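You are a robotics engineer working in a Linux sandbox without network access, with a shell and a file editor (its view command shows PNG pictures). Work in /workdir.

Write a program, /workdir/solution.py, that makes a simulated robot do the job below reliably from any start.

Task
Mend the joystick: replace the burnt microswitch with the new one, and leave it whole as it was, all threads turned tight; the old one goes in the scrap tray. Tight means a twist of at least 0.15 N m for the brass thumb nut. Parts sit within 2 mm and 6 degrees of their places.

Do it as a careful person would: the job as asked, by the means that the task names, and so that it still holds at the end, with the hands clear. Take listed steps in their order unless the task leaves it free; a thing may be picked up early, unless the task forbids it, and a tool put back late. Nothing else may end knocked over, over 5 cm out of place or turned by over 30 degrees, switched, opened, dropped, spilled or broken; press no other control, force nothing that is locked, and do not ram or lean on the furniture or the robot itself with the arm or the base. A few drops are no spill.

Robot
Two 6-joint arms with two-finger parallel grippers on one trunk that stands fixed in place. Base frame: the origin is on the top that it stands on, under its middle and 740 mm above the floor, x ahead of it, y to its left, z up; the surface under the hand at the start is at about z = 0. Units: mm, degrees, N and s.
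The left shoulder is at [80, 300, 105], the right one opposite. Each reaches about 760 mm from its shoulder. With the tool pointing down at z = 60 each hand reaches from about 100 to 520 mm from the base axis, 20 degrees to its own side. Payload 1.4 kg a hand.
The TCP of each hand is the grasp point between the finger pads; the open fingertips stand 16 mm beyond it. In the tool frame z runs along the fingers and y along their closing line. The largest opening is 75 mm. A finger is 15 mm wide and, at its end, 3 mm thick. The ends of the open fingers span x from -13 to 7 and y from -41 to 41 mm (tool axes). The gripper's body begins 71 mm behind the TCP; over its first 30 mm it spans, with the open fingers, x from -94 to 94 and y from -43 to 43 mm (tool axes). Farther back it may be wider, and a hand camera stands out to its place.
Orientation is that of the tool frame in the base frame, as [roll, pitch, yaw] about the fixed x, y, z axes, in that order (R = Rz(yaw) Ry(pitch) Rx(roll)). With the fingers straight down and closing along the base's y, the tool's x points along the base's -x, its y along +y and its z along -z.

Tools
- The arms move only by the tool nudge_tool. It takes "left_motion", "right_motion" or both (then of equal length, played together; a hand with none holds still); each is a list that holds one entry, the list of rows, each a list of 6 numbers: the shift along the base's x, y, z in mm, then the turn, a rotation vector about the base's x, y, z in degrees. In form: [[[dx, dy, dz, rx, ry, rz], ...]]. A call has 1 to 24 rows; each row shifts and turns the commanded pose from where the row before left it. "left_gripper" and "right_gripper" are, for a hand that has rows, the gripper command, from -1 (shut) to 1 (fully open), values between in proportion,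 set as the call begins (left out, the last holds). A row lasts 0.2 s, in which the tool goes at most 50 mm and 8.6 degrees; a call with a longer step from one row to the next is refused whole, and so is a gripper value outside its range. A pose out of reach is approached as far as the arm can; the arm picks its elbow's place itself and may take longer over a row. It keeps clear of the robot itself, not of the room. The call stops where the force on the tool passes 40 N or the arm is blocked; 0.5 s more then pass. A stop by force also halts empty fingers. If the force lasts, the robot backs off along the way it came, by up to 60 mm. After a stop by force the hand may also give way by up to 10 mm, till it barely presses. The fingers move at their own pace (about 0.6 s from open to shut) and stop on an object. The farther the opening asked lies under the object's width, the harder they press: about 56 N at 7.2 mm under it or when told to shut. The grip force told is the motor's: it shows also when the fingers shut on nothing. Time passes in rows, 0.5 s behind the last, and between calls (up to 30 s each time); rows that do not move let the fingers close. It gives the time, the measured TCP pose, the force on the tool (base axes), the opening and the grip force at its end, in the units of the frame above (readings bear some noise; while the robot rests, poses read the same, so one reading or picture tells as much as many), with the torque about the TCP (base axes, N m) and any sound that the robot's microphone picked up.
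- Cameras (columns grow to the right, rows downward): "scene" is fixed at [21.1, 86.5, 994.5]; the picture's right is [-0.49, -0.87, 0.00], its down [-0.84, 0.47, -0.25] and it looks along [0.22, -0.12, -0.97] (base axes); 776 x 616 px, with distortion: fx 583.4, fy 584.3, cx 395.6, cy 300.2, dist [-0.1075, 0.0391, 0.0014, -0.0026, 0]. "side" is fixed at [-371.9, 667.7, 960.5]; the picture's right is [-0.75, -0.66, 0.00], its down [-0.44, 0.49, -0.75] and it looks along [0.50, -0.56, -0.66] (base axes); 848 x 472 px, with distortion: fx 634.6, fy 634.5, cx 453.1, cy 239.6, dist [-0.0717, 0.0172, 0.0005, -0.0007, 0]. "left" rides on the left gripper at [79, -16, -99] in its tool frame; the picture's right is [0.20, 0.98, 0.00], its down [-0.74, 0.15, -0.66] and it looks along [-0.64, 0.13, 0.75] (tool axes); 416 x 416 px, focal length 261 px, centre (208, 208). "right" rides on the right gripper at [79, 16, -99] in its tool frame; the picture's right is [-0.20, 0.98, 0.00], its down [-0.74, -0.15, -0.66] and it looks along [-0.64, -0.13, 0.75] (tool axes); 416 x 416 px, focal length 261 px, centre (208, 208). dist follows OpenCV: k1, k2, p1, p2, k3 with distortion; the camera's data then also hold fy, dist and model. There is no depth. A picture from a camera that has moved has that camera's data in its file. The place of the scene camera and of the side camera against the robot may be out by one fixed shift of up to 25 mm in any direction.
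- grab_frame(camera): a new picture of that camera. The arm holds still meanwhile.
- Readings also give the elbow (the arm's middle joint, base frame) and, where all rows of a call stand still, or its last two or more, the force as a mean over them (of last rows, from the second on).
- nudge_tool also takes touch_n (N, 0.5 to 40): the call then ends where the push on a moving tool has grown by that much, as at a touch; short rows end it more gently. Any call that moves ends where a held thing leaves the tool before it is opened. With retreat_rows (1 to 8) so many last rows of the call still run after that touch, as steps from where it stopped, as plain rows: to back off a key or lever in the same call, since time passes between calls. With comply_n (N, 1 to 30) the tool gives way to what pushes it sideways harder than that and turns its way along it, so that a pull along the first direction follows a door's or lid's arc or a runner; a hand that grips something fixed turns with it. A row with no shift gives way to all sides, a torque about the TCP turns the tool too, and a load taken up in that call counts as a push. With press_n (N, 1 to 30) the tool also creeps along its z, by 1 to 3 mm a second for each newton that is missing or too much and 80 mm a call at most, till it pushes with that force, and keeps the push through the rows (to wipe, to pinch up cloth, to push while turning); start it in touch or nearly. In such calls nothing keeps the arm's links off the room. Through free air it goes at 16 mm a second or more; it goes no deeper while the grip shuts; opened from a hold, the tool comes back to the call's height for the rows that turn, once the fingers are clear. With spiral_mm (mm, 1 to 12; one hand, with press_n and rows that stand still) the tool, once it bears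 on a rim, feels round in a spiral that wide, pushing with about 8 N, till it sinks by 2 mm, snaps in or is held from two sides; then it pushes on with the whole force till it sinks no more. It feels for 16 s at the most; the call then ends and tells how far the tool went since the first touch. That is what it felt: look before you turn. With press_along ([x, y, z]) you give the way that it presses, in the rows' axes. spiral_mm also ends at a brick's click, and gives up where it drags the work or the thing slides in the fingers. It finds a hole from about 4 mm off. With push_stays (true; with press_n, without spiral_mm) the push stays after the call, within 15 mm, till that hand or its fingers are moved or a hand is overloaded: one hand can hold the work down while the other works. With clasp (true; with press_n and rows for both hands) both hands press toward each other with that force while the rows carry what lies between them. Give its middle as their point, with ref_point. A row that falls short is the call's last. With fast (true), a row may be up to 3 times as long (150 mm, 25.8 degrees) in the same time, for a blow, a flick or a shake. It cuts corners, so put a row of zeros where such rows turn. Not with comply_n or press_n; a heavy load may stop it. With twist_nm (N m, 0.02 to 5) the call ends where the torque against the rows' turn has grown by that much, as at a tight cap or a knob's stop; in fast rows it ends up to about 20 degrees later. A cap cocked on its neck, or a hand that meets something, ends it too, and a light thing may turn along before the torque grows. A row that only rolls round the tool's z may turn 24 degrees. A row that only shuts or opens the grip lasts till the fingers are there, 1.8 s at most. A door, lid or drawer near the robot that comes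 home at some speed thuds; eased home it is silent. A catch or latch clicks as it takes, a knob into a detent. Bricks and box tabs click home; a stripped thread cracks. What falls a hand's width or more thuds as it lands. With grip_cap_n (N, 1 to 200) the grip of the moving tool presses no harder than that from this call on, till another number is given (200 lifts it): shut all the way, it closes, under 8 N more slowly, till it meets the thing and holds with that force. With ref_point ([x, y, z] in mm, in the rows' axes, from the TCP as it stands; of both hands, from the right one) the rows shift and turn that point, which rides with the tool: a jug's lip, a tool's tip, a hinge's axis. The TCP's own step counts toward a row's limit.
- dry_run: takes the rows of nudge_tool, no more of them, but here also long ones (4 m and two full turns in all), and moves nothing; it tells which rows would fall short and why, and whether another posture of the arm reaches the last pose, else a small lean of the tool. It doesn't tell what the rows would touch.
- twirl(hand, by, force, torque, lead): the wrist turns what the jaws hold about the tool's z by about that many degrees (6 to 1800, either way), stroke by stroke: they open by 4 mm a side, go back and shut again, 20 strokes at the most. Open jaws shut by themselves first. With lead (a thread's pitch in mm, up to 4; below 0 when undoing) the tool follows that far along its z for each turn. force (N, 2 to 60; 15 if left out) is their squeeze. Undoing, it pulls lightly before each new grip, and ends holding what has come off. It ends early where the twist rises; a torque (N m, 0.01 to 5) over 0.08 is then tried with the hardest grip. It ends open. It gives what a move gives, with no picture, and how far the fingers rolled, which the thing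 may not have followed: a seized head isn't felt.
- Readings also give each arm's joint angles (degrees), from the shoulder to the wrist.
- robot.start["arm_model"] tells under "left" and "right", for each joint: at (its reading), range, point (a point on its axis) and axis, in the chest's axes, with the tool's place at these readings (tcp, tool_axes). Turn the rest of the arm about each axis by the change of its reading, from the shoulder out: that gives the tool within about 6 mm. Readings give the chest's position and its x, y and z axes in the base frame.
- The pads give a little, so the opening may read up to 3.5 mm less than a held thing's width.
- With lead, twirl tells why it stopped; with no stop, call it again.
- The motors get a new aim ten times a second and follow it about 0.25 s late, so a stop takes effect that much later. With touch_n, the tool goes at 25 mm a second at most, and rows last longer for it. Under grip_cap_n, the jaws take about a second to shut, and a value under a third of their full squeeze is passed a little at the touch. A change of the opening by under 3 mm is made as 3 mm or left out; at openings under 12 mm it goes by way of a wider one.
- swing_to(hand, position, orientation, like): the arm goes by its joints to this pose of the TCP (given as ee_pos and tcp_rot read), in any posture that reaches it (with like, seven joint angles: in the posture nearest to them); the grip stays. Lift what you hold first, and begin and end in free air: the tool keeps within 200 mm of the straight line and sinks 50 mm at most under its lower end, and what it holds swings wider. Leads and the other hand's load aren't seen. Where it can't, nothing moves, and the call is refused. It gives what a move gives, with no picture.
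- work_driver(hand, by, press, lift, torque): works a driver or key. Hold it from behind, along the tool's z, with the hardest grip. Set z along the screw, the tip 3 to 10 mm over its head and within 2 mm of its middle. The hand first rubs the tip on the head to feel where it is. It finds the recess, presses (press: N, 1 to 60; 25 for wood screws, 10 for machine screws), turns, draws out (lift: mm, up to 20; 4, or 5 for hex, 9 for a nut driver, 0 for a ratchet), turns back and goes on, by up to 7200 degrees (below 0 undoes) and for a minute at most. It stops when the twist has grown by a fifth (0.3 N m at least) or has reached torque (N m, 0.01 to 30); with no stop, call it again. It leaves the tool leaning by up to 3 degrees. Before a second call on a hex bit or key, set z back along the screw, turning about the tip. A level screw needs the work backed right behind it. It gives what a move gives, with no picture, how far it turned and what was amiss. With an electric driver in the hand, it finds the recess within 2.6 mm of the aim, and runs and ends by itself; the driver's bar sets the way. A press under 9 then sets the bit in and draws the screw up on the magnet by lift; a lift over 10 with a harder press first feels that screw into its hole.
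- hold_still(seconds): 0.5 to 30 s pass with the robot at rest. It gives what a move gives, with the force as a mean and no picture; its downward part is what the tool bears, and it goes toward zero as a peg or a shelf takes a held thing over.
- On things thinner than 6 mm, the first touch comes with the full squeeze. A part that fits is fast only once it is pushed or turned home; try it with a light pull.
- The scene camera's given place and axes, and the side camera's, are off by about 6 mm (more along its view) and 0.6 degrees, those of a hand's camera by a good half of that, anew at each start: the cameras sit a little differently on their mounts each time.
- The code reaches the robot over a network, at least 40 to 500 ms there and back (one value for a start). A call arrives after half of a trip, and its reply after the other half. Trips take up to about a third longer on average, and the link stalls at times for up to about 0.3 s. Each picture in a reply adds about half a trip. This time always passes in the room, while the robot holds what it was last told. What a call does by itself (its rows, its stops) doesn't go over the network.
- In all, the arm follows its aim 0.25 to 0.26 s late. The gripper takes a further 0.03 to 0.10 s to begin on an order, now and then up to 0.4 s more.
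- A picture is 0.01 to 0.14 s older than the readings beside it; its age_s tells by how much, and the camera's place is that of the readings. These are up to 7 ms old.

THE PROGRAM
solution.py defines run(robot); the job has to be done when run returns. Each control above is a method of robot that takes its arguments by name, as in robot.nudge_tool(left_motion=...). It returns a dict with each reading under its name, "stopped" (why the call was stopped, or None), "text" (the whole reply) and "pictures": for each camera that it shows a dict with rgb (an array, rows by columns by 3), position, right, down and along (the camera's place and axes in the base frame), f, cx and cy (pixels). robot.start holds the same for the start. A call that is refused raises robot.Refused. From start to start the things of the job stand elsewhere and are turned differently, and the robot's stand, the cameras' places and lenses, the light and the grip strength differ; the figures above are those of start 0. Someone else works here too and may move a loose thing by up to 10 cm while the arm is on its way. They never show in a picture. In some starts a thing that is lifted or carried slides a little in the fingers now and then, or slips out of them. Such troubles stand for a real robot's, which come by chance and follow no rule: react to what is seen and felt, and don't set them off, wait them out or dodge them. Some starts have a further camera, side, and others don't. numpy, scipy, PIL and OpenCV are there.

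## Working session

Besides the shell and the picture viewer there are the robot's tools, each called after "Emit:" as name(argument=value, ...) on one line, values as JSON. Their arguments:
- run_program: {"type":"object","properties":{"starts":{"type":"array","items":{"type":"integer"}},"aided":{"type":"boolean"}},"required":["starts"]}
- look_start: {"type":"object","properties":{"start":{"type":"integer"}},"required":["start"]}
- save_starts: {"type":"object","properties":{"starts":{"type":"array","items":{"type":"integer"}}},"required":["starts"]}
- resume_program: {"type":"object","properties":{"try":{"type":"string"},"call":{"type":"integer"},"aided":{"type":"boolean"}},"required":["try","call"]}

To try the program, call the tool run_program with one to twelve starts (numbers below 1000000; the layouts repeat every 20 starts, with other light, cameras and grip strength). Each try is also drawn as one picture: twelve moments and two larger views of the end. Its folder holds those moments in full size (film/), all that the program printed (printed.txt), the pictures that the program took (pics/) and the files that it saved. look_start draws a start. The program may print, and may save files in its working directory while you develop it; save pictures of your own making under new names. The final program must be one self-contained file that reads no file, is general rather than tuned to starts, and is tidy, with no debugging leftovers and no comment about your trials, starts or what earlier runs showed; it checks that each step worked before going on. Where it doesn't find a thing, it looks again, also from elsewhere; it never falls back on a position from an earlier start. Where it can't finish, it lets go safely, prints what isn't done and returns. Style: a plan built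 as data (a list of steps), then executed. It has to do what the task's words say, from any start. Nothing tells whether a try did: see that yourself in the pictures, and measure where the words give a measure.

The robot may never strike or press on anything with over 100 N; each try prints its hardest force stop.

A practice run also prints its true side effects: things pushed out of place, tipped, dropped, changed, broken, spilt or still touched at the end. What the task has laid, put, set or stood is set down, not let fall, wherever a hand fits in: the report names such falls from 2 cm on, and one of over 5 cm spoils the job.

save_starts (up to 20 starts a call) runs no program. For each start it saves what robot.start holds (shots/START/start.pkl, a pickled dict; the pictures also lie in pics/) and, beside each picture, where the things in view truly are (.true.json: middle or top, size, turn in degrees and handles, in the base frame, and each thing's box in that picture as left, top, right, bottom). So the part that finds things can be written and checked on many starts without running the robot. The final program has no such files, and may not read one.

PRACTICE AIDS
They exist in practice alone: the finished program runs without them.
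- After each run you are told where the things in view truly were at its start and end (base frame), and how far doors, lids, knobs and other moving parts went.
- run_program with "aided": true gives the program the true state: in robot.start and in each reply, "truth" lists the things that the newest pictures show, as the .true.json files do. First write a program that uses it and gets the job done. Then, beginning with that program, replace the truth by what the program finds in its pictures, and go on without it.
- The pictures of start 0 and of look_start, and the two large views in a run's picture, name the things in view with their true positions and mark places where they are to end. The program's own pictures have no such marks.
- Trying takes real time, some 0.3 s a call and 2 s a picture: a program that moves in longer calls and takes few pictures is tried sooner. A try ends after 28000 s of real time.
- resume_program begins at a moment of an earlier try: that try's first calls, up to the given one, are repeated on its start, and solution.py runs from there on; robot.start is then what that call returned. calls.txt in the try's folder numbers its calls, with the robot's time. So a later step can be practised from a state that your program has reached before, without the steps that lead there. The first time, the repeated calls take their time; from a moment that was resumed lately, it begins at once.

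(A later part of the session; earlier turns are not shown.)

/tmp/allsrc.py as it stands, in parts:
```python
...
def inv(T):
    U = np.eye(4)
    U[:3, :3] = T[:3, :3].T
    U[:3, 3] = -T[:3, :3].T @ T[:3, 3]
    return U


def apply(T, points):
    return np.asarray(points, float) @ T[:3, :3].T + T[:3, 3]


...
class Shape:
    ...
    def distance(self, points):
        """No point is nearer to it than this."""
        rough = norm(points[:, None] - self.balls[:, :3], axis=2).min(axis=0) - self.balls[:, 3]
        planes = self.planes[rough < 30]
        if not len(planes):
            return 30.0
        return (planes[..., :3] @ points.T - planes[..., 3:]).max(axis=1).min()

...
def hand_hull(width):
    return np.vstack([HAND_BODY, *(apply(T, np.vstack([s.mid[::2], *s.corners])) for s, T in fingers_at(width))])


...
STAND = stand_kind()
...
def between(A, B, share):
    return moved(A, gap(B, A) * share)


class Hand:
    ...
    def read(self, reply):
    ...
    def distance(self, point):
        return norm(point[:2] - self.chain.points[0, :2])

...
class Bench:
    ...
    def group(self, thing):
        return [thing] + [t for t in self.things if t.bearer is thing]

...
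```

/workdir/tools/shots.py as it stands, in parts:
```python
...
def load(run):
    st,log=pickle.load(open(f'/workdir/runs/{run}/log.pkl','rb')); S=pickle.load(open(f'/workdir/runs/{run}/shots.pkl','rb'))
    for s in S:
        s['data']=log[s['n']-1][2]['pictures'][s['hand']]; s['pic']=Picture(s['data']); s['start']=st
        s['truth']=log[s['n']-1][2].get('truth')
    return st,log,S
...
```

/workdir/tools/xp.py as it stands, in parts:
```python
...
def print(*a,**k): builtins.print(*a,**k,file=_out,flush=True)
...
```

```bash
cd /workdir && cat dev/i_carry.py dev/k_plan.py dev/x_base.py
```

```text
# ---------------------------------------------------------------- picking up and setting down

SQUEEZE = 3.5      # by which the jaws are told to shut further than the part lets them


def grips(kind):
    """Poses of the tool, in a part's frame, that hold it; each with what speaks against it."""
    costs = {-90: 0, 90: 60 * (kind.symmetry == 360)} if kind.symmetry else dict.fromkeys(range(0, 360, 30), 0)
    costs.update({0: 500, 180: 500} if kind.across else {})
    for rank, lean in enumerate(kind.leans):
        for yaw, cost in costs.items():
            T = tool_at((0, 0, 0), yaw, lean)
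            tip = (0, 0, kind.tip_gap + 5.7 * abs(np.sin(np.radians(lean))))
            yield cost + 40 * rank, moved(T, tip - apply(T, (0, 0, TIP)))


def widths(kind, grip):
    """What a part may measure between the pads, the most first."""
    return kind.across if kind.across and abs(grip[1, 1]) > 0.7 else kind.size[:1]


def strain(hand, tool):
    """What speaks against a pose of the tool: a long or very short reach and a wrist rolled far round."""
    reach, roll = hand.distance(tool[:3, 3]), abs(wrap(heading(tool) - hand.bearing(tool[:3, 3])))
    return (1.4 if tool[2, 3] > 80 else 0.6) * max(reach - 290, 0) + max(190 - reach, 0) + 0.1 * roll + max(roll - 95, 0)


class Carrier(Finder):
    """Takes parts from place to place."""

    def __init__(self, robot):
        super().__init__(robot)
        self.shunned = []   # poses of the tools at which something went wrong

    def headroom(self, part, T):
        """How far a part has to go straight up from this pose to be free."""
        for thing in self.things:
            if thing.kind is JOYSTICK and thing.placed():
                x, y, z = (inv(thing.true_pose()) @ T)[:3, 3]
                if max(abs(x), abs(y)) < 60 and z > HOUSING_TOP - 5:
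                    return 5 + (PEG_HEIGHT if part.kind.symmetry == 360 else max(STUD_TOP - z, 0))
        return 20.0

    def effort(self, hand, part, T, grip, room):
        """What speaks against a hand coming down with a grip on a part at this pose, that far from other things."""
        tool, opening = T @ grip, widths(part.kind, grip)[0] + part.kind.room
        above = raised(tool, self.headroom(part, T))
        q = hand.joints_for(tool, give=part.kind.give, margin=3)
        if q is None or hand.joints_for(above, q, give=part.kind.give + 1) is None:
            return np.inf
        low, high = (self.clearance(hand, U, opening, [part, self.board], load=False) for U in (tool, above))
        if min(low, high) < room or apply(tool, HAND_BODY)[:, 2].min() < BOARD_TOP + 10:
            return np.inf
        shunned = sum(norm(gap(U, tool)[:3]) < 50 and norm(gap(U, tool)[3:]) < 7 for U in self.shunned)
        return strain(hand, tool) + 8 * max(14 - high, 0) + 50 * shunned

    def way(self, part, goals, hands=None, room=0.8, start=None):
        """The best hand, grip and goal for taking a part to one of some goals (cost, pose); else None."""
        if start is None and isinstance(part.bearer, Hand):
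            holds = [(0, part.bearer, inv(part.place))] * (part.bearer in (hands or self.hands))
        else:
            start = part.true_pose() if start is None else start
            holds = [(cost + self.effort(hand, part, start, grip, 0.8), hand, grip)
                     for hand in hands or self.hands for cost, grip in grips(part.kind)]
        holds, goals = [hold for hold in holds if hold[0] < np.inf], iter(goals)
        while holds and (batch := list(islice(goals, 30))):
            offers = [(a + b + strain(hand, T @ grip), hand, grip, T) for a, hand, grip in holds for b, T in batch]
            best = (np.inf, None)
            for cost, hand, grip, T in sorted(offers, key=lambda offer: offer[0])[:150]:
                if cost < best[0]:
                    cost += self.effort(hand, part, T, grip, room) - strain(hand, T @ grip)
                    best = min(best, (cost, (hand, grip, T)), key=lambda offer: offer[0])
            if best[1]:
                return best[1]
        return None

    def free_places(self, part, near):
        """Poses on the board where a part would lie well apart from all else: (cost, pose), the nearest first."""
        sx, sy, _ = np.array(self.board.kind.size) / 2
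        cells = apply(self.board.place, [(x, y, BOARD_TOP) for x in np.arange(-sx, sx, 12) for y in np.arange(-sy, sy, 15)])
        others = [t for t in self.things if t.placed() and t.bearer is None and t not in (part, self.board, self.beyond)]
        spread = np.linspace(-0.5, 0.5, 7)
        footprint = np.array([(x, y, 0.5) for x in spread for y in spread]) * part.kind.size
        for p in cells[np.argsort(norm(cells[:, :2] - near[:2], axis=1))]:
            for yaw in range(0, 180, 45):
                T = flat(*p, yaw_of(self.board.place) + yaw)
                points = apply(T, footprint)
                if self.on_board(points).min() > 10 and all(
                        t.shape.distance(apply(inv(t.true_pose()), points)) > (29 if t.kind.leans and not t.kind.size[0] > 40 else 14)
                        for t in others):
                    yield from ((norm(p[:2] - near[:2]), T @ flat(0, 0, 0, turn)) for turn in (0, 180))

    def fetch(self, part, goals, hands=None, room=0.8):
        """Get a part into a hand that can take it to one of the goals, if need be by way of the board."""
        self.locate(part)
        way = self.way(part, goals(), hands, room)
        if way is None:
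            middle = np.array([self.board.place[0, 3] - 60, np.clip(part.true_pose()[1, 3], -60, 60)])
            halts = (halt for halt in islice(self.free_places(part, middle), 600) if self.way(part, goals(), hands, room, halt[1]))
            relay = self.way(part, halts, room=8)
            if relay is None:
                raise Trouble(f"no hand can take the {part.name} to its place")
            self.pick(part, *relay[:2])
            self.set_down(part, relay[2])
            return self.fetch(part, goals, hands, room)
        self.pick(part, *way[:2])
        return way[2]

    def locate(self, part):
        self.find(part.base())

    def pick(self, part, hand, grip):
        if part.bearer is hand:
            return
        base, width = part.base(), widths(part.kind, grip)[0]
        self.travel(hand, raised(part.true_pose() @ grip, part.kind.size[2] + 12), width + part.kind.room, give=10)
        self.watch(hand, base)
        self.reach_round(hand, base, lambda: part.true_pose() @ grip, part.kind.size[2])
        self.clasp(hand, part, grip)
        hand.line(raised(hand.true_pose(), self.headroom(part, part.true_pose())), 3.5, give=10, free=False)
        if not self.watch_held(hand, hand.look()):
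            print(f"The {part.name} does not show clearly in the hand.")

    def reach_round(self, hand, thing, goal, height):
        """Bring the open fingers down round something of that height, to a goal that goes by a thing's place."""
        hand.come_down(raised(goal(), height + 1))
        for look in (True, True, False, False, False):
            hand.come_down(goal())
            if look:
                self.watch(hand, thing)
            miss = gap(goal(), hand.true_pose())
            if norm(miss[:2]) < 1.2 and abs(miss[2]) < 0.8:
                return

    def clasp(self, hand, part, grip):
        """Shut the jaws on a part; they bring it into their middle."""
        opening = hand.width
        for width in widths(part.kind, grip):
            hand.jaws(width - SQUEEZE)
            if hand.squeeze >= 4:
                break
        if hand.squeeze < 4 or hand.width > widths(part.kind, grip)[0] + 2:
            hand.jaws(opening)
            hand.line(raised(hand.true_pose(), part.kind.size[2] + 10), 6, give=15, free=False)
            part.base().lost = True
            raise Trouble(f"the fingers missed the {part.name}")
        self.belief.loosen(part.base().span, part.base().telling(2 * CREEP))
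        part.hand_to(hand)
        part.place[1, 3] -= apply(part.place, part.shape.heart)[1]

    def sink(self, hand, T, short):
        """Go gently down toward a pose. Tells whether the hand got to within that much of it."""
        hand.line(T, 2.5, free=False, steady=True)
        return hand.true_pose()[2, 3] - T[2, 3] < short

    def release(self, hand, bearer, T, doubt=np.zeros(6)):
        """Let go of the held part, which now lies at this pose, and draw the hand up."""
        part, tool = hand.held, hand.true_pose()
        hand.line(raised(tool, 0.3), free=False)
        part.hand_to(bearer, T, doubt)
        hand.jaws(hand.width + part.kind.room + 1)
        hand.line(raised(tool, part.kind.size[2] + 12), 5, give=12, free=False)

    def lower(self, hand, T):
        """Bring the held part down on to a level top, to about this pose."""
        part = hand.held
        self.watch_held(hand, hand.look())
        hand.line(raised(T @ inv(part.place), 4), 6)
        for depth in range(2, 14, 3):
            if not self.sink(hand, raised(T @ inv(part.place), -depth), 1.5):
                break
        x, y = part.true_pose()[:2, 3]
        return flat(x, y, T[2, 3], yaw_of(part.true_pose()))

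    def set_down(self, part, T):
        hand = part.bearer
        self.travel(hand, raised(T @ inv(part.place), 18))
        self.release(hand, None, self.lower(hand, T), (1.5, 1.5, 0.1, 0.1, 0.1, 1.5))
        self.watch(hand, part)


# ---------------------------------------------------------------- the plan

PLAN = [
    ("survey", None, "look over the bench"),
    ("unscrew", "left nut", "take off the left thumb nut"),
    ("unscrew", "right nut", "take off the right thumb nut"),
    ("park", "dust guard", "lift off the dust guard"),
    ("park", "gate plate", "lift off the gate plate"),
    ("park", "link board", "lift off the link board"),
    ("identify", "new switch", "tell which switch is burnt"),
    ("scrap", "burnt switch", "lay the burnt switch in the scrap tray"),
    ("mount", "new switch", "put in the new switch"),
    ("mount", "link board", "put back the link board"),
    ("mount", "gate plate", "put back the gate plate"),
    ("mount", "dust guard", "put back the dust guard"),
    ("screw_on", "right nut", "screw on the right thumb nut"),
    ("screw_on", "left nut", "screw on the left thumb nut"),
    ("tighten", "left nut", "tighten the left thumb nut"),
    ("tighten", "right nut", "tighten the right thumb nut"),
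    ("review", None, "look over the result"),
    ("withdraw", None, "take the hands clear"),
]
TRIES = 5


def attempt(mender, skill, name, troubles):
    """Do a step, again if need be. Tells whether it is done."""
    for _ in range(TRIES):
        try:
            getattr(mender, skill)(*([mender.named(name)] if name else []))
            return True
        except troubles as trouble:
            print(f"Trouble: {trouble}.")
        try:
            mender.recover()
        except troubles as trouble:
            print(f"Trouble: {trouble}.")
    return False


def run(robot):
    mender, troubles = Mender(robot), (Trouble, robot.Refused)
    for k, (skill, name, _) in enumerate(PLAN):
        if not attempt(mender, skill, name, troubles):
            for skill in ("let_go", "withdraw"):
                attempt(mender, skill, None, troubles)
            print("Not done:", "; ".join(words for _, _, words in PLAN[k:]))
            return
    print("The joystick is mended.")
import numpy as np, pickle, os, time, sys
sys.path.insert(0,'/workdir/tools')
from kin0 import Arm
from scipy.spatial.transform import Rotation as Rot
np.set_printoptions(precision=2,suppress=True,linewidth=200)
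K=[0,1,3,4,5,6]
def pose(r,h):
    T=np.eye(4); T[:3,3]=r[h+'_ee_pos']; T[:3,:3]=Rot.from_euler('xyz',r[h+'_tcp_rot'],degrees=True).as_matrix(); return T
def TT(p,yaw,pitch=0,h=None,out=0):
    T=np.eye(4); T[:3,3]=p
    R=Rot.from_euler('z',yaw,degrees=True).as_matrix()@Rot.from_euler('y',-pitch,degrees=True).as_matrix()@np.diag([-1.,1,-1])
    if out:
        d=np.array(p[:2],float)-[60,300 if h=='left' else -300]; d/=np.linalg.norm(d)
        R=Rot.from_rotvec(np.array([d[1],-d[0],0])*out,degrees=True).as_matrix()@R
    T[:3,:3]=R; return T
def diff(A,B): return np.r_[A[:3,3]-B[:3,3],Rot.from_matrix(A[:3,:3]@B[:3,:3].T).as_rotvec(degrees=True)]
class X:
    def __init__(s,robot):
        s.robot=robot; s.r=robot.start; s.log=[]
        s.arm={h:Arm(robot.start,h) for h in ('left','right')}
        s.cmd={h:pose(s.r,h) for h in ('left','right')}
    def q(s,h): return s.arm[h].ik(pose(s.r,h),np.array(s.r[h+'_joint angles'])[K])
    def go(s,h,T,g=None,joint=True,step=30,rest=0,**kw):
        a=s.arm[h]; q0=a.ik(s.cmd[h],s.q(h)); q1=a.ik(T,q0)
        if (q1<a.rng[:,0]+1).any() or (q1>a.rng[:,1]-1).any() or np.abs(diff(a.fk(q1),T)).max()>.1:
            print('UNREACHABLE',h,T[:3,3],q1); return None
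        d=diff(T,s.cmd[h]); n=int(min(24-rest,max(np.ceil(np.linalg.norm(d[:3])/step),np.ceil(np.linalg.norm(d[3:])/7),1)))
        P=[s.cmd[h]]+[a.fk(q0+(q1-q0)*(k+1)/n) for k in range(n-1)]+[T]
        rows=[diff(P[k+1],P[k]).tolist() for k in range(n)] if joint else [(d/n).tolist()]*n
        rows+=[[0]*6]*rest
        kw[h+'_motion']=[rows]
        if g is not None: kw[h+'_gripper']=g
        t=time.time(); s.r=r=s.robot.nudge_tool(**kw); s.cmd[h]=T
        r['cmd']=T; r['h']=h; s.log.append(r)
        print('go',h,T[:3,3],'err',diff(pose(r,h),T),'dq',s.q(h)-q1,'F',r[h+'_contact_force'],r[h+'_ft_torque'],r['stopped'],s.extra(r),r['time_s'],round(time.time()-t,1))
        return r
    def extra(s,r):
        return [l for l in r['text'].split('\n') if not any(l.startswith(k) for k in ['left_','right_','time','chest','taken','left joints','right joints'])]
    def look(s,c):
        r=s.robot.grab_frame(camera=c); r['state']=s.r; s.log.append(r); return r
    def save(s): pickle.dump(s.log,open('log.pkl','wb'))
```

```bash
cd /workdir && cat dev/j_mend.py; cat tools/xp.py tools/e2.py tools/rep.py tools/seg.sh
```

```text
# ---------------------------------------------------------------- the work on the joystick

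NUT_GRIP = TIP + NUT.tip_gap             # of the TCP over a nut's underside
THREAD = STUD_TOP - 0.5 - NUT_SEAT       # how far a nut goes from free to tight
TIGHT = 0.15                             # N m
FEELING = ((0, 0), (0, 0), (1.3, 0), (-1.3, 0), (0, 1.3), (0, -1.3))   # shifts, in the tool's axes, of one try after another


class Mender(Carrier):
    def __init__(self, robot):
        super().__init__(robot)
        self.tray = self.add("scrap tray", TRAY)
        self.add("new switch", SWITCH)
        for name, kind, z in (("link board", LINK, LINK_SEAT), ("gate plate", GATE, GATE_SEAT), ("dust guard", GUARD, GUARD_SEAT)):
            self.add(name, kind, flat(0, 0, z), self.joystick)
        for name, side in (("left nut", 1), ("right nut", -1)):
            self.add(name, NUT, flat(0, side * STUD_Y, NUT_SEAT), self.joystick)

    def named(self, name):
        return next(thing for thing in self.things if thing.name == name)

    def seat_of(self, part):
        return self.joystick.true_pose() @ part.seat

    # --- looking over the work

    def survey(self):
        """Look round with both hands, and then closely at the joystick, the tray and the new switch."""
        for hand in self.hands:
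            hand.find_mount(hand.look())
            self.go(hand, self.station(hand, STATIONS[0]), None, 35)
        pictures = [hand.look() for hand in self.hands]
        for hand, picture in zip(self.hands, pictures):
            hand.find_mount(picture)
        self.map_board(pictures)
        wanted = (self.joystick, self.tray, self.named("new switch"))
        for thing in wanted:
            sightings = [sighting for hand, picture in zip(self.hands, pictures) for sighting in self.spot(hand, picture, thing)]
            if sightings:
                thing.place = max(sightings, key=lambda sighting: sighting.agrees).T
        for thing in wanted:
            self.find(thing)

    def review(self):
        """Look at the joystick from both sides and into the tray."""
        for name in ("left nut", "right nut"):
            nut = self.named(name)
            hand, top = self.nut_hand(nut)[0], nut.heart()[:3, 3]
            self.find(self.joystick)
            if self.over(hand, top, hand.bearing(top), 50):
                self.gauge(hand, nut)
                if nut.bearer is not self.joystick or nut.place[2, 3] > NUT_SEAT + 1.5:
                    raise Trouble(f"the {nut.name} is not down on the guard")

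    def recover(self):
        """After a trouble, open fingers that carry nothing, and draw a hand up from whatever it is close to."""
        for hand in self.hands:
            self.shunned.append(hand.true_pose())
            if hand.held is None and hand.squeeze >= 2.5:
                hand.jaws(hand.width + 14)
            if self.clearance(hand, hand.true_pose(), hand.width) < 5:
                hand.line(raised(hand.true_pose(), 15), 5, give=15, free=False)

    def let_go(self):
        for hand in self.hands:
            if hand.held:
                self.park(hand.held)

    def withdraw(self):
        for hand in self.hands:
            self.rest(hand)

    # --- plates and switches

    def park(self, part):
        """Take a part out and lay it on the board."""
        self.find(self.joystick)
        self.locate(part)
        if part.bearer is None and part.place[2, 3] < BOARD_TOP + 3:
            return
        self.set_down(part, self.fetch(part, lambda: self.free_places(part, self.joystick.place[:2, 3]), room=8))

    def identify(self, new):
        """Tell the burnt switch from the sound ones by its colour; its seat is the new switch's."""
        self.find(self.joystick)
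        hand = min(self.hands, key=lambda hand: hand.distance(self.joystick.place[:3, 3]))
        votes = np.zeros(len(SWITCH_SEATS))
        for turn in (0, 50, -50):
            middle = self.joystick.heart()[:3, 3]
            if not self.over(hand, middle, hand.bearing(middle) + turn, 55):
                continue
            picture = self.watch(hand, self.joystick)
            for k, seat in enumerate(SWITCH_SEATS):
                T, others = inv(hand.camera()) @ self.joystick.place @ seat, sum(self.scenery(hand), [])
                burnt, sound = (paint_share(paint(picture, [(kind.shape, T)], others)) for kind in (BURNT_SWITCH, SWITCH))
                votes[k] += burnt - sound
            if votes.max() > 0.15 and np.sort(votes)[-2] < 0:
                for k, seat in enumerate(SWITCH_SEATS):
                    name, kind = ("burnt switch", BURNT_SWITCH) if k == votes.argmax() else ("sound switch", SWITCH)
                    self.add(name, kind, seat, self.joystick)
                new.seat = SWITCH_SEATS[votes.argmax()]
                return
        raise Trouble("no switch looks burnt")

    def scrap(self, part):
        """Take a part out and lay it in the scrap tray."""
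        self.find(self.joystick)
        self.find(self.tray)
        goal = self.fetch(part, lambda: [(0, self.tray.place @ flat(0, 0, TRAY_FLOOR, yaw)) for yaw in range(0, 360, 15)])
        hand, goal = part.bearer, inv(self.tray.place) @ goal
        self.travel(hand, raised(self.tray.place @ goal @ inv(part.place), 40))
        self.watch(hand, self.tray)
        hand.line(raised(self.tray.place @ goal @ inv(part.place), 26), 8)
        self.release(hand, None, self.lower(hand, self.tray.place @ goal), (1.5, 1.5, 0.3, 0.1, 0.1, 2))
        hand.line(raised(hand.true_pose(), 14), 8, give=12)
        self.watch(hand, part)

    def aim(self, hand, part):
        picture = self.watch(hand, self.joystick)
        self.watch_held(hand, picture)

    def mount(self, part):
        """Lower a part over its studs or pegs, on to its seat."""
        self.find(self.joystick)
        turns = (0, 180)[:1 + (part.kind.symmetry == 180)]
        goal = self.fetch(part, lambda: [(turn, self.seat_of(part) @ flat(0, 0, 0, turn)) for turn in turns])
        part.seat = inv(self.joystick.place) @ goal
        hand, entry = part.bearer, self.headroom(part, goal) - 5

        def tool(height, shift=(0, 0)):
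            T = raised(self.seat_of(part), height) @ inv(part.place)
            return moved(T, flat(0, 0, 0, heading(T))[:3, :2] @ shift)

        self.travel(hand, tool(entry + 12))
        self.aim(hand, part)
        for shift in FEELING:
            self.line_up(hand, part, lambda: tool(entry + 3, shift))
            if self.sink(hand, tool(entry - 5.5, shift), 3) and self.sink(hand, tool(-2), 3.3):
                self.release(hand, self.joystick, self.seat_of(part))
                return self.check_seated(hand, part)
            self.belief.loosen(self.joystick.span, 3 * CREEP)
            hand.line(tool(entry + 9), 4, free=False)
            self.aim(hand, part)
        raise Trouble(f"the {part.name} does not go down on to its seat")

    def line_up(self, hand, part, goal):
        """Come down to a goal again and again, till the held part's holes are in line."""
        for _ in range(5):
            hand.come_down(goal())
            self.aim(hand, part)
            miss = gap(goal(), hand.true_pose())
            if norm(miss[:2]) + 0.006 * max(part.kind.size) * abs(miss[5]) < 0.75:
                return

    def check_seated(self, hand, part):
        self.belief.loosen(self.joystick.span, 3 * CREEP)
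        found = self.match(hand, self.watch(hand, self.joystick), [part], (1.5, 1.5, 1.5, 2, 2, 3))
        if not found.good or norm(found.step[:3]) > 1.9 or norm(found.step[3:]) > 4.5:
            part.adjust(found.step if found.good else np.zeros(6))
            part.hand_to(None, None, (2, 2, 2, 2, 2, 3))
            part.lost = not found.good
            raise Trouble(f"the {part.name} does not sit in its place")

    # --- thumb nuts

    def nut_hand(self, nut):
        """The hand that stands most upright over a nut's stud, and the two headings between which it can roll there."""
        point = raised(self.seat_of(nut), THREAD + NUT_GRIP)[:3, 3]
        for give in (0.3, 2, 4, NUT.give - 1):
            for hand in sorted(self.hands, key=lambda hand: hand.distance(point)):
                yaws = [yaw for yaw in hand.bearing(point) + np.arange(-124, 125, 4)
                        if hand.joints_for(tool_at(point, yaw), give=give, margin=3.5) is not None]
                if len(yaws) > 45:
                    return hand, yaws[0] + give, yaws[-1] - give
        raise Trouble(f"no hand reaches the {nut.name}")

    def on_nut(self, nut, yaw, height=0.0):
        """The tool's pose round a nut on its stud."""
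        return tool_at(raised(self.joystick.true_pose() @ nut.place, NUT_GRIP + height)[:3, 3], yaw)

    def gauge(self, hand, nut):
        """See that a nut is on its stud, and how high."""
        found = self.match(hand, self.watch(hand, self.joystick), [nut], (0.8, 0.8, 3, 0.7, 0.7, 0))
        if not found.good:
            nut.hand_to(None)
            nut.lost = True
            raise Trouble(f"the {nut.name} is not on its stud")
        if abs(found.step[2]) > 1.5:
            nut.place[2, 3] = np.clip(nut.place[2, 3] + found.step[2], NUT_SEAT, NUT_SEAT + THREAD)

    def straddle(self, hand, nut, yaw):
        """Bring the open fingers down on both sides of a nut."""
        self.travel(hand, self.on_nut(nut, yaw, 18), NUT.size[0] + NUT.room, give=15)
        self.gauge(hand, nut)
        self.reach_round(hand, self.joystick, lambda: self.on_nut(nut, yaw), NUT.size[2] - 2)

    def leave(self, hand):
        """Open the fingers round a nut and draw them up."""
        hand.jaws(NUT.size[0] + NUT.room)
        hand.line(raised(hand.true_pose(), 18), 6, give=15, free=False)

    def stroke(self, hand, nut, start, end, squeeze=None, press=0.0):
        """Roll round a nut's axis. With a squeeze the nut comes along its thread."""
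        rise = (end - start) / 360 * PITCH if squeeze else 0.0
        poses = [self.on_nut(nut, start + (end - start) * s, rise * s - press) for s in eased(int(abs(end - start) / 20) + 1)]
        opening = NUT.size[0] + (-squeeze if squeeze else NUT.room)
        if not hand.follow(hand.joints_along(poses, 10), free=not squeeze, wait=1, opening=opening, fast=True):
            raise Trouble(f"the hand was stopped in turning the {nut.name}")
        if squeeze:
            self.check_hold(hand, nut)
            nut.place[2, 3] = np.clip(nut.place[2, 3] + rise, NUT_SEAT, NUT_SEAT + THREAD)

    def check_hold(self, hand, nut):
        if hand.squeeze < 4 or abs(hand.width - NUT.size[0]) > 3.6:
            raise Trouble(f"the fingers have no hold on the {nut.name}")

    def comes_off(self, hand, nut, yaw):
        """Pull lightly on the gripped nut, a little further each time, till it shows whether the thread holds."""
        level = self.on_nut(nut, yaw)[2, 3]
        for height, least in ((4, 1.0), (7.5, 3.0), (11, 6.0)):
            hand.line(self.on_nut(nut, yaw, height), 2.5, give=12, free=False)
            if hand.true_pose()[2, 3] - level < least and (height > 4 or hand.force[2] < -2.8):
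                hand.line(self.on_nut(nut, yaw), give=12, free=False)
                return False
        return True

    def unscrew(self, nut):
        """Turn a nut off its stud and lay it on the board."""
        self.find(self.joystick)
        if nut.bearer is self.joystick:
            hand, low, high = self.nut_hand(nut)
            self.straddle(hand, nut, low)
            for count in range(20):
                self.stroke(hand, nut, low, high, 7 if count == 0 else 3)
                if nut.place[2, 3] > NUT_SEAT + THREAD - 1.2 and self.comes_off(hand, nut, high):
                    break
                self.stroke(hand, nut, high, low)
                if count % 3 == 0:
                    self.watch(hand, self.joystick)
            else:
                raise Trouble(f"the {nut.name} does not come off")
            nut.hand_to(hand, flat(*raised(hand.true_pose(), -NUT_GRIP)[:3, 3], heading(hand.true_pose()) - 90))
        self.park(nut)

    def start_nut(self, nut, hand, low, high):
        """Set a nut on its stud and turn it till the thread holds it against a pull."""
        self.fetch(nut, lambda: [(0, raised(self.seat_of(nut), THREAD) @ flat(0, 0, 0, yaw)) for yaw in range(0, 360, 30)], [hand])

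        def tool(height):
            T = tool_at((0, 0, 0), high)
            return moved(T, raised(self.seat_of(nut), THREAD + height)[:3, 3] - apply(T, nut.place[:3, 3]))

        for _ in range(4):
            self.travel(hand, tool(10), give=15)
            self.aim(hand, nut)
            for _ in range(2):
                hand.come_down(tool(4))
            hand.line(tool(-4), 2, give=10, free=False, steady=True)
            grip = nut.place
            nut.hand_to(self.joystick, raised(self.seat_of(nut), THREAD))
            self.stroke(hand, nut, high, low, 3, press=3)
            if not self.comes_off(hand, nut, low):
                return
            nut.hand_to(hand, hand.true_pose() @ grip)
        raise Trouble(f"the thread does not take the {nut.name}")

    def screw_on(self, nut):
        """Run a nut down its stud."""
        self.find(self.joystick)
        hand, low, high = self.nut_hand(nut)
        if nut.bearer is self.joystick:
            self.straddle(hand, nut, low)
        else:
            self.start_nut(nut, hand, low, high)
        for count in range(int((nut.place[2, 3] - NUT_SEAT) / PITCH * 360 / (high - low)) + 1):
            self.stroke(hand, nut, low, high)
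            if count % 3 == 0:
                self.watch(hand, self.joystick)
            self.stroke(hand, nut, high, low, 3)
        self.leave(hand)

    def tighten(self, nut):
        """Turn a nut with the hardest grip till, for a good way, it has borne more than the twist that is asked."""
        self.find(self.joystick)
        if nut.bearer is not self.joystick:
            self.screw_on(nut)
        hand, low, high = self.nut_hand(nut)
        start = min((low + high) / 2 + 60, high)
        for _ in range(8):
            self.straddle(hand, nut, start)
            hand.jaws(0)
            twists = []
            for yaw in np.arange(start - 12, low, -12):
                hand.follow(hand.joints_along([self.on_nut(nut, yaw + back) for back in (8, 3, 0)], 10), free=False)
                self.check_hold(hand, nut)
                twists.append(hand.twist)
                if sum(twist > 1.35 * TIGHT for twist in twists) >= 5 and max(twists[-2:]) > 1.7 * TIGHT:
                    return self.leave(hand)
            self.leave(hand)
        raise Trouble(f"the {nut.name} does not get tight")
# experiment harness: exec'd by solution.py during development
import glob,sys,pickle,json,time,os,builtins,traceback,copy
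exec(open('/workdir/tools/ld.py').read())
_out=open('dev.txt','w')
def print(*a,**k): builtins.print(*a,**k,file=_out,flush=True)
class Log:
    def __init__(s,robot): s.r=robot; s.first=s.start=robot.start; s.Refused=robot.Refused; s.log=[]; s.verbose=False
    def __getattr__(s,n):
        if n.startswith('__'): raise AttributeError(n)
        def f(**k):
            r=getattr(s.r,n)(**k); s.log.append((n,k,r))
            ex=[l for l in r['text'].split('\n') if not any(l.startswith(p) for p in ['left_','right_','time','chest','taken','left joints','right joints'])]
            if n!='grab_frame' and (r['stopped'] or n!='nudge_tool' or s.verbose or ex): print('   #%d'%len(s.log),n,{a:b for a,b in k.items() if 'motion' not in a},r['stopped'],ex,r.get('time_s'))
            return r
        return f
    def save(s): pickle.dump((s.start,s.log),open('log.pkl','wb')); pickle.dump(SHOTS,open('shots.pkl','wb'))
def last_truth(L,*names):
    for n,k,r in L.log[::-1]:
        if 'truth' in r: return [(t['name'][:6],t['centre'],t['yaw'],t['tilt']) for t in r['truth'] if 'tilt' in t and any(a in t['name'] for a in names)]
SHOTS=[]; CUR={}
def state(b):
    return copy.deepcopy(dict(hands=[{k:v for k,v in h.__dict__.items() if k not in('chain','robot','held','belief','reply')} for h in b.hands],doubt=b.belief.doubt,
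        things=[(t.name,[k for k,v in globals().items() if v is t.kind and k.isupper()],t.place,t.bearer and t.bearer.name,t.lost,t.seat,{k:v for k,v in t.__dict__.items() if k not in('belief','name','kind','shape','place','bearer','lost','seat','span')}) for t in b.things]))
def restore(b,st):
    for h,d in zip(b.hands,st['hands']): h.__dict__.update(copy.deepcopy(d)); h.held=None
    for k,(name,kind,place,bearer,lost,seat,extra) in enumerate(copy.deepcopy(st['things'])):
        if name.startswith('room') and not isinstance(kind,list) and place is not None: place=place@flat(-248,0)
        kind=globals()[kind[0]] if isinstance(kind,list) else [BOARD,BEYOND][kind[2]>20]
        if k>=len(b.things): b.add(name,kind)
        t=b.things[k]; t.kind,t.shape,t.place,t.lost,t.seat=kind,kind.shape,place,lost,seat; t.__dict__.update(extra)
        t.bearer=next((x for x in b.hands+b.things if x.name==bearer),None)
        if isinstance(t.bearer,Hand): t.bearer.held=t
    b.belief.doubt=st['doubt'].copy()
def keep(b,tag):
    L=b.hands[0].robot; n=len(L.log)+CUR.get('offset',0)
    pickle.dump(dict(state=state(b),start=L.first,call=n),open(f'state_{n}.pkl','wb')); print('KEPT',tag,'call',n)
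def resume(L,cls,path):
    st=pickle.load(open(path,'rb')); L.first=L.start=st['start']; CUR['offset']=st['call']; b=CUR['b']=cls(L); restore(b,st['state'])
    for h in b.hands: h.reply=L.r.start
    return b
def wrapm(cls,name,before=None,after=None):
    if not hasattr(cls,name): return
    f=getattr(cls,name)
    def g(self,*a,**k):
        if before: before(self,*a,**k)
        r=f(self,*a,**k)
        if after: after(r,self,*a,**k)
        return r
    setattr(cls,name,g)
def num(h): return '#%d'%len(h.robot.log)
def where():
    return '/'.join(f.name for f in traceback.extract_stack() if f.filename=='/tmp/allsrc.py' and f.name not in('look','match','<genexpr>','watch','run','work','attempt'))
def _look(r,h):
    if 'b' in CUR: SHOTS.append(dict(tag=where(),n=len(h.robot.log),hand=h.name,state=state(CUR['b'])))
wrapm(Hand,'look',after=_look)
def _match(r,b,h,pic,group,doubt):
    if 'rate' not in where(): print('    fit',num(h),where().split('/')[-1],group[0].name,'%.2f %d'%(r.share,r.amount),r.step if r.good else 'BAD')
wrapm(Bench,'match',after=_match)
wrapm(Finder,'spot',after=lambda r,b,h,p,t: print('    spot',num(h),where().split('/')[-1],h.name,t.name,[('%.2f'%s.agrees,*s.T[:3,3].round().astype(int).tolist(),round(yaw_of(s.T)),'%.2f'%s.found.share) for s in r]))
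def report(h,T,tag): print('   ',tag,num(h),'miss',gap(h.true_pose(),T),'F',h.force,'w',h.width,h.squeeze,'t',h.reply.get('time_s'))
wrapm(Hand,'line',after=lambda r,h,T,*a,**k: report(h,T,where().split('/')[-1] if 'settle' not in where() else 'trim'))
wrapm(Hand,'jaws',after=lambda r,h,o,**k: print('    jaws',num(h),o,h.width,h.squeeze,h.force))
wrapm(Bench,'go',after=lambda r,b,h,T,*a: print('    go',num(h),h.name,T[:3,3].round(),round(heading(T)),'miss',gap(h.true_pose(),T),'t',h.reply.get('time_s')))
wrapm(Mender,'stroke',after=lambda r,b,h,nut,s,e,*a,**k: print('    stroke',num(h),round(s),round(e),a,k,'miss',gap(h.true_pose(),b.on_nut(nut,e)),'F',h.force,'M',h.reply[h.name+'_ft_torque'][2],'w',h.width,h.squeeze,'h %.2f'%(nut.place[2,3]-NUT_SEAT),'t',h.reply.get('time_s')))
for _n in ('pick','set_down','park','mount','scrap','unscrew','start_nut','screw_on','tighten','identify','close_look'):
    def _b(b,p,*a,_n=_n,**k): print('==',_n,p.name,num(b.hands[0]),*[x.name if isinstance(x,Hand) else (x[:3,3].round(1),round(yaw_of(x))) for x in a if isinstance(x,(Hand,np.ndarray))])
    wrapm(Mender,_n,before=_b)
def place_from_truth(b,n):
    tr=list({(t['name'],t['centre'][2]<50):t for f in glob.glob(f'/workdir/shots/{n%20}/pics/*.true.json') for t in json.load(open(f))['things'] if 'centre' in t}.values())
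    c=[t['centre'] for t in tr if t['name']=='dust guard'][0]
    b.joystick.hand_to(None,flat(c[0],c[1],10),(1,1,.1,.1,.1,.5)); b.board.hand_to(None,flat(c[0]+72,c[1])); b.beyond.hand_to(None,b.board.place)
    for t in tr:
        if t['name']=='scrap tray': b.tray.hand_to(None,flat(*t['centre'][:2],10,t['yaw']),(2,2,.1,.1,.1,1))
        if t['name']=='microswitch' and t['centre'][2]<50: b.named('new switch').hand_to(None,flat(*t['centre'][:2],t['centre'][2]-5,t['yaw']),(3,3,.1,.1,.1,2))
    if b.tray.lost: b.tray.hand_to(None,flat(c[0]-8,c[1]-215,10),(2,2,.1,.1,.1,1))
def start_number(): return int(os.getcwd().split('start')[-1])

wrapm(Mender,'__init__',after=lambda r,b,*a: CUR.__setitem__('b',b))
wrapm(Hand,'come_down',after=lambda r,h,T: report(h,T,'come_down'))
wrapm(Mender,'check_hold',before=lambda b,h,n: 'tighten' in where() and 'stroke' not in where() and print('    twist',num(h),h.twist,h.squeeze,h.width))
def _sink(r,b,h,T,short): print('    SINK',r,short)
wrapm(Carrier,'sink',after=_sink)
_attempt=attempt
def attempt(m,skill,name,troubles):
    L=m.hands[0].robot; print('STEP',skill,name,num(m.hands[0]),'t',L.log[-1][2].get('time_s') if L.log else 0)
    return _attempt(m,skill,name,troubles)
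_run=run
def run(robot):
    L=Log(robot)
    try: _run(L)
    except Exception: print('CRASH',traceback.format_exc())
    finally:
        L.save(); print('END',max(r.get('time_s',0) for n,k,r in L.log),len(L.log),'cpu',time.process_time())
exec(open('/workdir/tools/xp.py').read())
def _run(L):
    b=Mender(L); n=start_number(); h=b.hands[n%2]; rng=np.random.default_rng(n); s=h.side; out=[]
    h.error[:]=0
    t0=time.time()
    while len(out)<350:
        if len(out)%2: c=np.array([60,s*300.]); a=np.radians(rng.uniform(-110,30))*s; r0=300; 
        else: c=np.zeros(2); a=np.radians(rng.uniform(0,100))*s; r0=230
        u=np.array([np.cos(a),np.sin(a),0]); p0=np.r_[c,rng.uniform(25,200) if rng.random()<.5 else rng.uniform(15,50)]+r0*u
        yaw=h.bearing(p0)+rng.uniform(-105,105); lean=rng.uniform(-25,38)
        Ts=[tool_at(p0-u*10*k,yaw,lean) for k in range(21)]; qs=[]; q=None
        for T in Ts:
            q=h.joints_for(T,q,margin=2)
            if q is None: break
            qs.append(q)
        if len(qs)<8: continue
        Ts=Ts[:len(qs)]
        if STAND.shape.distance(apply(Ts[0],HAND_BODY))<25 or STAND.shape.distance(apply(Ts[-1],HAND_BODY))>15: continue
        way=[h.chain.forward(h.q+(qs[0]-h.q)*f) for f in (.33,.66)]+Ts
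        rows=[gap(B,A).tolist() for A,B in zip([h.command,*way],way)]
        try: r=L.r.dry_run(**{h.name+'_motion':[rows]})
        except L.Refused as e: print('refused',e); out.append(None); continue
        out.append((h.name,qs,Ts,r['text']))
        if len(out)<4: print(r['text'])
    pickle.dump(out,open('probe.pkl','wb')); L.hold_still(seconds=.5)
import sys,glob,re
for d in sorted(glob.glob(f'/workdir/runs/{sys.argv[1]}_start*'),key=lambda d:int(d.split('start')[-1])):
    L=open(d+'/dev.txt').read().split('\n'); step=''; out=[]; n=''; last=None
    for l in L:
        m=re.search(r'#(\d+)',l); n=m.group(1) if m else n
        if l.startswith('STEP'): step=' '.join(l.split()[1:3]).replace(' None','')
        elif l.startswith(('Trouble','CRASH')):
            t=l[9:-1].replace('the ','') if l[0]=='T' else 'CRASH'
            if (step,t)==last: out[-1]+=','+n
            else: out.append(f'[{step}] {t} #{n}')
            last=(step,t)
        elif l.startswith('Not done'): out.append('FAILED')
        elif l.startswith('END'): out.append(' '.join(l.split()[1:3]))
    print(d.split('start')[-1]+':','; '.join(out),'| misses',sum('SINK False 3' in l for l in L))
#!/bin/bash
# seg.sh RUN from to  : log lines between call numbers
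awk -v a=$2 -v b=$3 '{ if (match($0,/#[0-9]+/)) n=substr($0,RSTART+1,RLENGTH-1)+0; if (n>=a && n<=b) print }' /workdir/runs/$1/dev.txt | sed -E 's/ +/ /g; s/\[ /[/g; s/ \]/]/g; s/ miss//; s/ t [0-9.]+$//; s/array//g' | cut -c1-${4:-170}
```

```bash
cd /workdir && cat tools/ld.py && cat > /tmp/p1.py <<'E'
exec(open('/workdir/tools/ld.py').read())
import pickle,re,collections
for f in ('runs/019_start2/probe.pkl','runs/019_start3/probe.pkl'):
    out=pickle.load(open(f,'rb')); c=collections.Counter()
    for i,o in enumerate(out):
        if o is None: c['none']+=1; continue
        c[(i%2,re.sub(r'[-\d.,]+','#',o[3])[:140].replace('# ','').replace('#',''))]+=1
    for k,v in c.most_common(12): print(v,k)
    print(out[5][3]); print(out[6][3])
E
python /tmp/p1.py
```

```text
import glob,sys,pickle,json
_src=''.join(open(f).read() for f in sorted(glob.glob('/workdir/dev/[a-w]_*.py')))
exec(compile(_src,'/tmp/allsrc.py','exec')); open('/tmp/allsrc.py','w').write(_src)
np.set_printoptions(precision=2,suppress=True,linewidth=220)
def draw(pic,outs,sc=3,box=None,gam=.7,label=''):
    im=(255*np.clip(pic.rgb[...,::-1],0,1)**gam).astype(np.uint8)
    if box is None: box=(0,0,*pic.size)
    x,y,w,h=map(int,box); x=int(np.clip(x,0,pic.size[0]-w)); y=int(np.clip(y,0,pic.size[1]-h))
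    im=cv2.resize(im[y:y+h,x:x+w],None,fx=sc,fy=sc,interpolation=cv2.INTER_CUBIC)
    for k,o in enumerate(outs):
        if o is None or not len(o.at): continue
        g=o.match(np.zeros(len(o.at)),.6)[2]/o.weight
        for a,s,gg in zip(o.at,o.span,g):
            p=((a-.6*s-(x,y)+.5)*sc-.5)*16; q=((a+.6*s-(x,y)+.5)*sc-.5)*16
            cv2.line(im,tuple(p.astype(int)),tuple(q.astype(int)),[(0,255,0),(255,255,0),(255,255,255)][k%3] if gg>.5 else (255,0,255),1,cv2.LINE_AA,4)
    cv2.putText(im,label,(4,14),0,.5,(0,255,255),1)
    return im
def mont(ims,cols,out='/workdir/out/m.png'):
    H=max(i.shape[0] for i in ims);W=max(i.shape[1] for i in ims); rows=-(-len(ims)//cols)
    c=np.zeros((rows*H,cols*W,3),np.uint8)
    for k,i in enumerate(ims): c[k//cols*H:k//cols*H+i.shape[0],k%cols*W:k%cols*W+i.shape[1]]=i
    cv2.imwrite(out,c)
44 (1, "left hand would fall short: row (row : the arm would meet the robot's body; short by mm and degrees; no clear posture reaches the")
25 (1, "left hand would fall short: row (row : the arm would meet the robot's body; short by mm and degrees; no clear posture reaches t")
23 (0, "left hand would fall short: row (row : the arm would meet the robot's body; short by mm and degrees; no clear posture rea")
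20 (0, "left hand would fall short: row (row : the arm would meet the robot's body; short by mm and degrees; no clear posture reaches")
20 (0, 'every row is in reach')
18 (1, 'every row is in reach')
16 (0, "left hand would fall short: row (row : the arm would meet the robot's body; short by mm and degrees; no clear posture reaches the")
16 (1, "left hand would fall short: row (row : the arm would meet the robot's body; short by mm and degrees; no clear posture reaches the las")
15 (0, "left hand would fall short: row (row : the arm would meet the robot's body; short by mm and degrees; no clear posture reach")
15 (1, "left hand would fall short: row (row : the arm would meet the robot's body; short by mm and degrees; no clear posture reaches the l")
14 (1, "left hand would fall short: row (row : the arm would meet the robot's body; short by mm and degrees; no clear posture reaches")
14 (1, "left hand would fall short: row (row : the arm would meet the robot's body; short by mm and degrees; no clear posture reach")
every row is in reach
left hand would fall short: row 22, 23 (row 22: the arm would meet the robot's body; short by 7.0 mm and 0.0 degrees; no clear posture reaches the last pose from here; it does with the tool turned by [-8.0, 27.0, -11.0] degrees about the base axes)
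37 (1, "right hand would fall short: row (row : the arm would meet the robot's body; short by mm and degrees; no clear posture reaches th")
30 (1, "right hand would fall short: row (row : the arm would meet the robot's body; short by mm and degrees; no clear posture reaches ")
28 (1, 'every row is in reach')
27 (0, "right hand would fall short: row (row : the arm would meet the robot's body; short by mm and degrees; no clear posture re")
26 (1, "right hand would fall short: row (row : the arm would meet the robot's body; short by mm and degrees; no clear posture reaches the ")
22 (0, "right hand would fall short: row (row : the arm would meet the robot's body; short by mm and degrees; no clear posture reac")
16 (0, "right hand would fall short: row (row : the arm would meet the robot's body; short by mm and degrees; no clear posture reache")
16 (0, "right hand would fall short: row (row : the arm would meet the robot's body; short by mm and degrees; no clear posture reaches th")
16 (0, "right hand would fall short: row (row : the arm would meet the robot's body; short by mm and degrees; no clear posture reaches ")
14 (0, 'every row is in reach')
13 (1, "right hand would fall short: row (row : the arm would meet the robot's body; short by mm and degrees; no clear posture reaches the la")
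13 (1, "right hand would fall short: row (row : the arm would meet the robot's body; short by mm and degrees; no clear posture reac")
right hand would fall short: row 23 (row 23: the arm would meet the robot's body; short by 5.0 mm and 0.0 degrees; no clear posture reaches the last pose from here; it does with the tool turned by [-10.0, 11.0, -4.0] degrees about the base axes)
right hand would fall short: row 19, 20, 21, 22, 23 (row 19: the arm would meet the robot's body; short by 7.0 mm and 0.0 degrees; no clear posture reaches the last pose from here)
```

```bash
cd /workdir && cat > /tmp/p2.py <<'E'
exec(open('/workdir/tools/ld.py').read())
import pickle,re,collections
B=[];F=[]
for f in ('runs/019_start2/probe.pkl','runs/019_start3/probe.pkl'):
    out=pickle.load(open(f,'rb'))
    for i,o in enumerate(out):
        if o is None: continue
        name,qs,Ts,text=o
        m=re.search(r'row (\d+): (.*?); short by ([\d.]+) mm and ([\d.]+)',text)
        if not m: F.append((name,i%2,qs[-1],Ts[-1])); continue
        k=int(m.group(1))-3
        if k<1 or 'body' not in m.group(2) or float(m.group(4))>.5 or float(m.group(3))>14: print(i,k,text[:150]); continue
        s=float(m.group(3))/10
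        B.append((name,i%2,qs[k]+(qs[k-1]-qs[k])*s,between(Ts[k],Ts[k-1],s)))
pickle.dump((B,F),open('/tmp/bound.pkl','wb'))
print(len(B),len(F))
for w in (0,1):
    d=np.array([STAND.shape.distance(apply(T,hand_hull(40))) for n,i,q,T in B if i==w]); print(w,len(d),np.percentile(d,[0,5,25,50,75,95,100]))
    d=np.array([STAND.shape.distance(apply(T,hand_hull(40))) for n,i,q,T in F if i==w]); print(' free',len(d),np.percentile(d,[0,5,25,50,75,95,100]))
E
python /tmp/p2.py | tail -22 | cut -c1-170
```

```text
14 0 left hand would fall short: row 3, 16, 17, 18, 19, 20, 21, 22, 23 (row 3: the arm would meet the robot's body; short by 4.0 mm and 2.0 degrees; no cle
320 -1 left hand would fall short: row 2, 3, 4, 5, 6, 7, 8, 9, 10, 11, 12, 13, 14, 15, 16, 17, 18, 19, 20, 21, 22, 23 (row 2: the arm would meet the robot's 
618 80
0 314 [-34.76 -33.16 -29.84 -18.64   1.61  16.74  33.3 ]
 free 34 [-34.5  -34.13 -31.32 -26.08 -10.41   3.47   9.27]
1 304 [-49.79 -29.85 -12.28   1.15  14.52  19.98  26.61]
 free 46 [-39.92 -27.35 -15.76  -9.27   2.28  13.3   14.38]
```

```bash
cd /workdir && cat > /tmp/p3.py <<'E'
exec(open('/workdir/tools/ld.py').read())
import pickle
import matplotlib; matplotlib.use('Agg'); import matplotlib.pyplot as plt
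B,F=pickle.load(open('/tmp/bound.pkl','rb'))
fig,ax=plt.subplots(2,2,figsize=(16,14))
for w in (0,1):
  for j,name in enumerate(('left','right')):
    s=1 if name=='left' else -1
    for n,i,q,T in B:
        if i!=w or n!=name: continue
        c=np.array([60,s*300,0]) if w else np.zeros(3)
        # position of the body axis in the tool frame at the height of tool z=-100
        o=apply(T,(0,0,-100)); p=apply(inv(T),np.r_[c[:2],o[2]])
        lean=np.degrees(np.arcsin(T[2,0]))
        ax[w,j].scatter(p[0],p[1],c=[lean if w==0 else T[2,3]],vmin=-38 if w==0 else 15,vmax=38 if w==0 else 200,cmap='jet',s=22)
    ax[w,j].set_aspect('equal'); ax[w,j].grid(); ax[w,j].set_title(name+(' base (colour z)' if w else ' trunk (colour lean)'))
plt.tight_layout(); plt.savefig('out/m.png',dpi=70)
E
python /tmp/p3.py 2>&1 | tail -3
```

```text
    import matplotlib; matplotlib.use('Agg'); import matplotlib.pyplot as plt
    ^^^^^^^^^^^^^^^^^
ModuleNotFoundError: No module named 'matplotlib'
```

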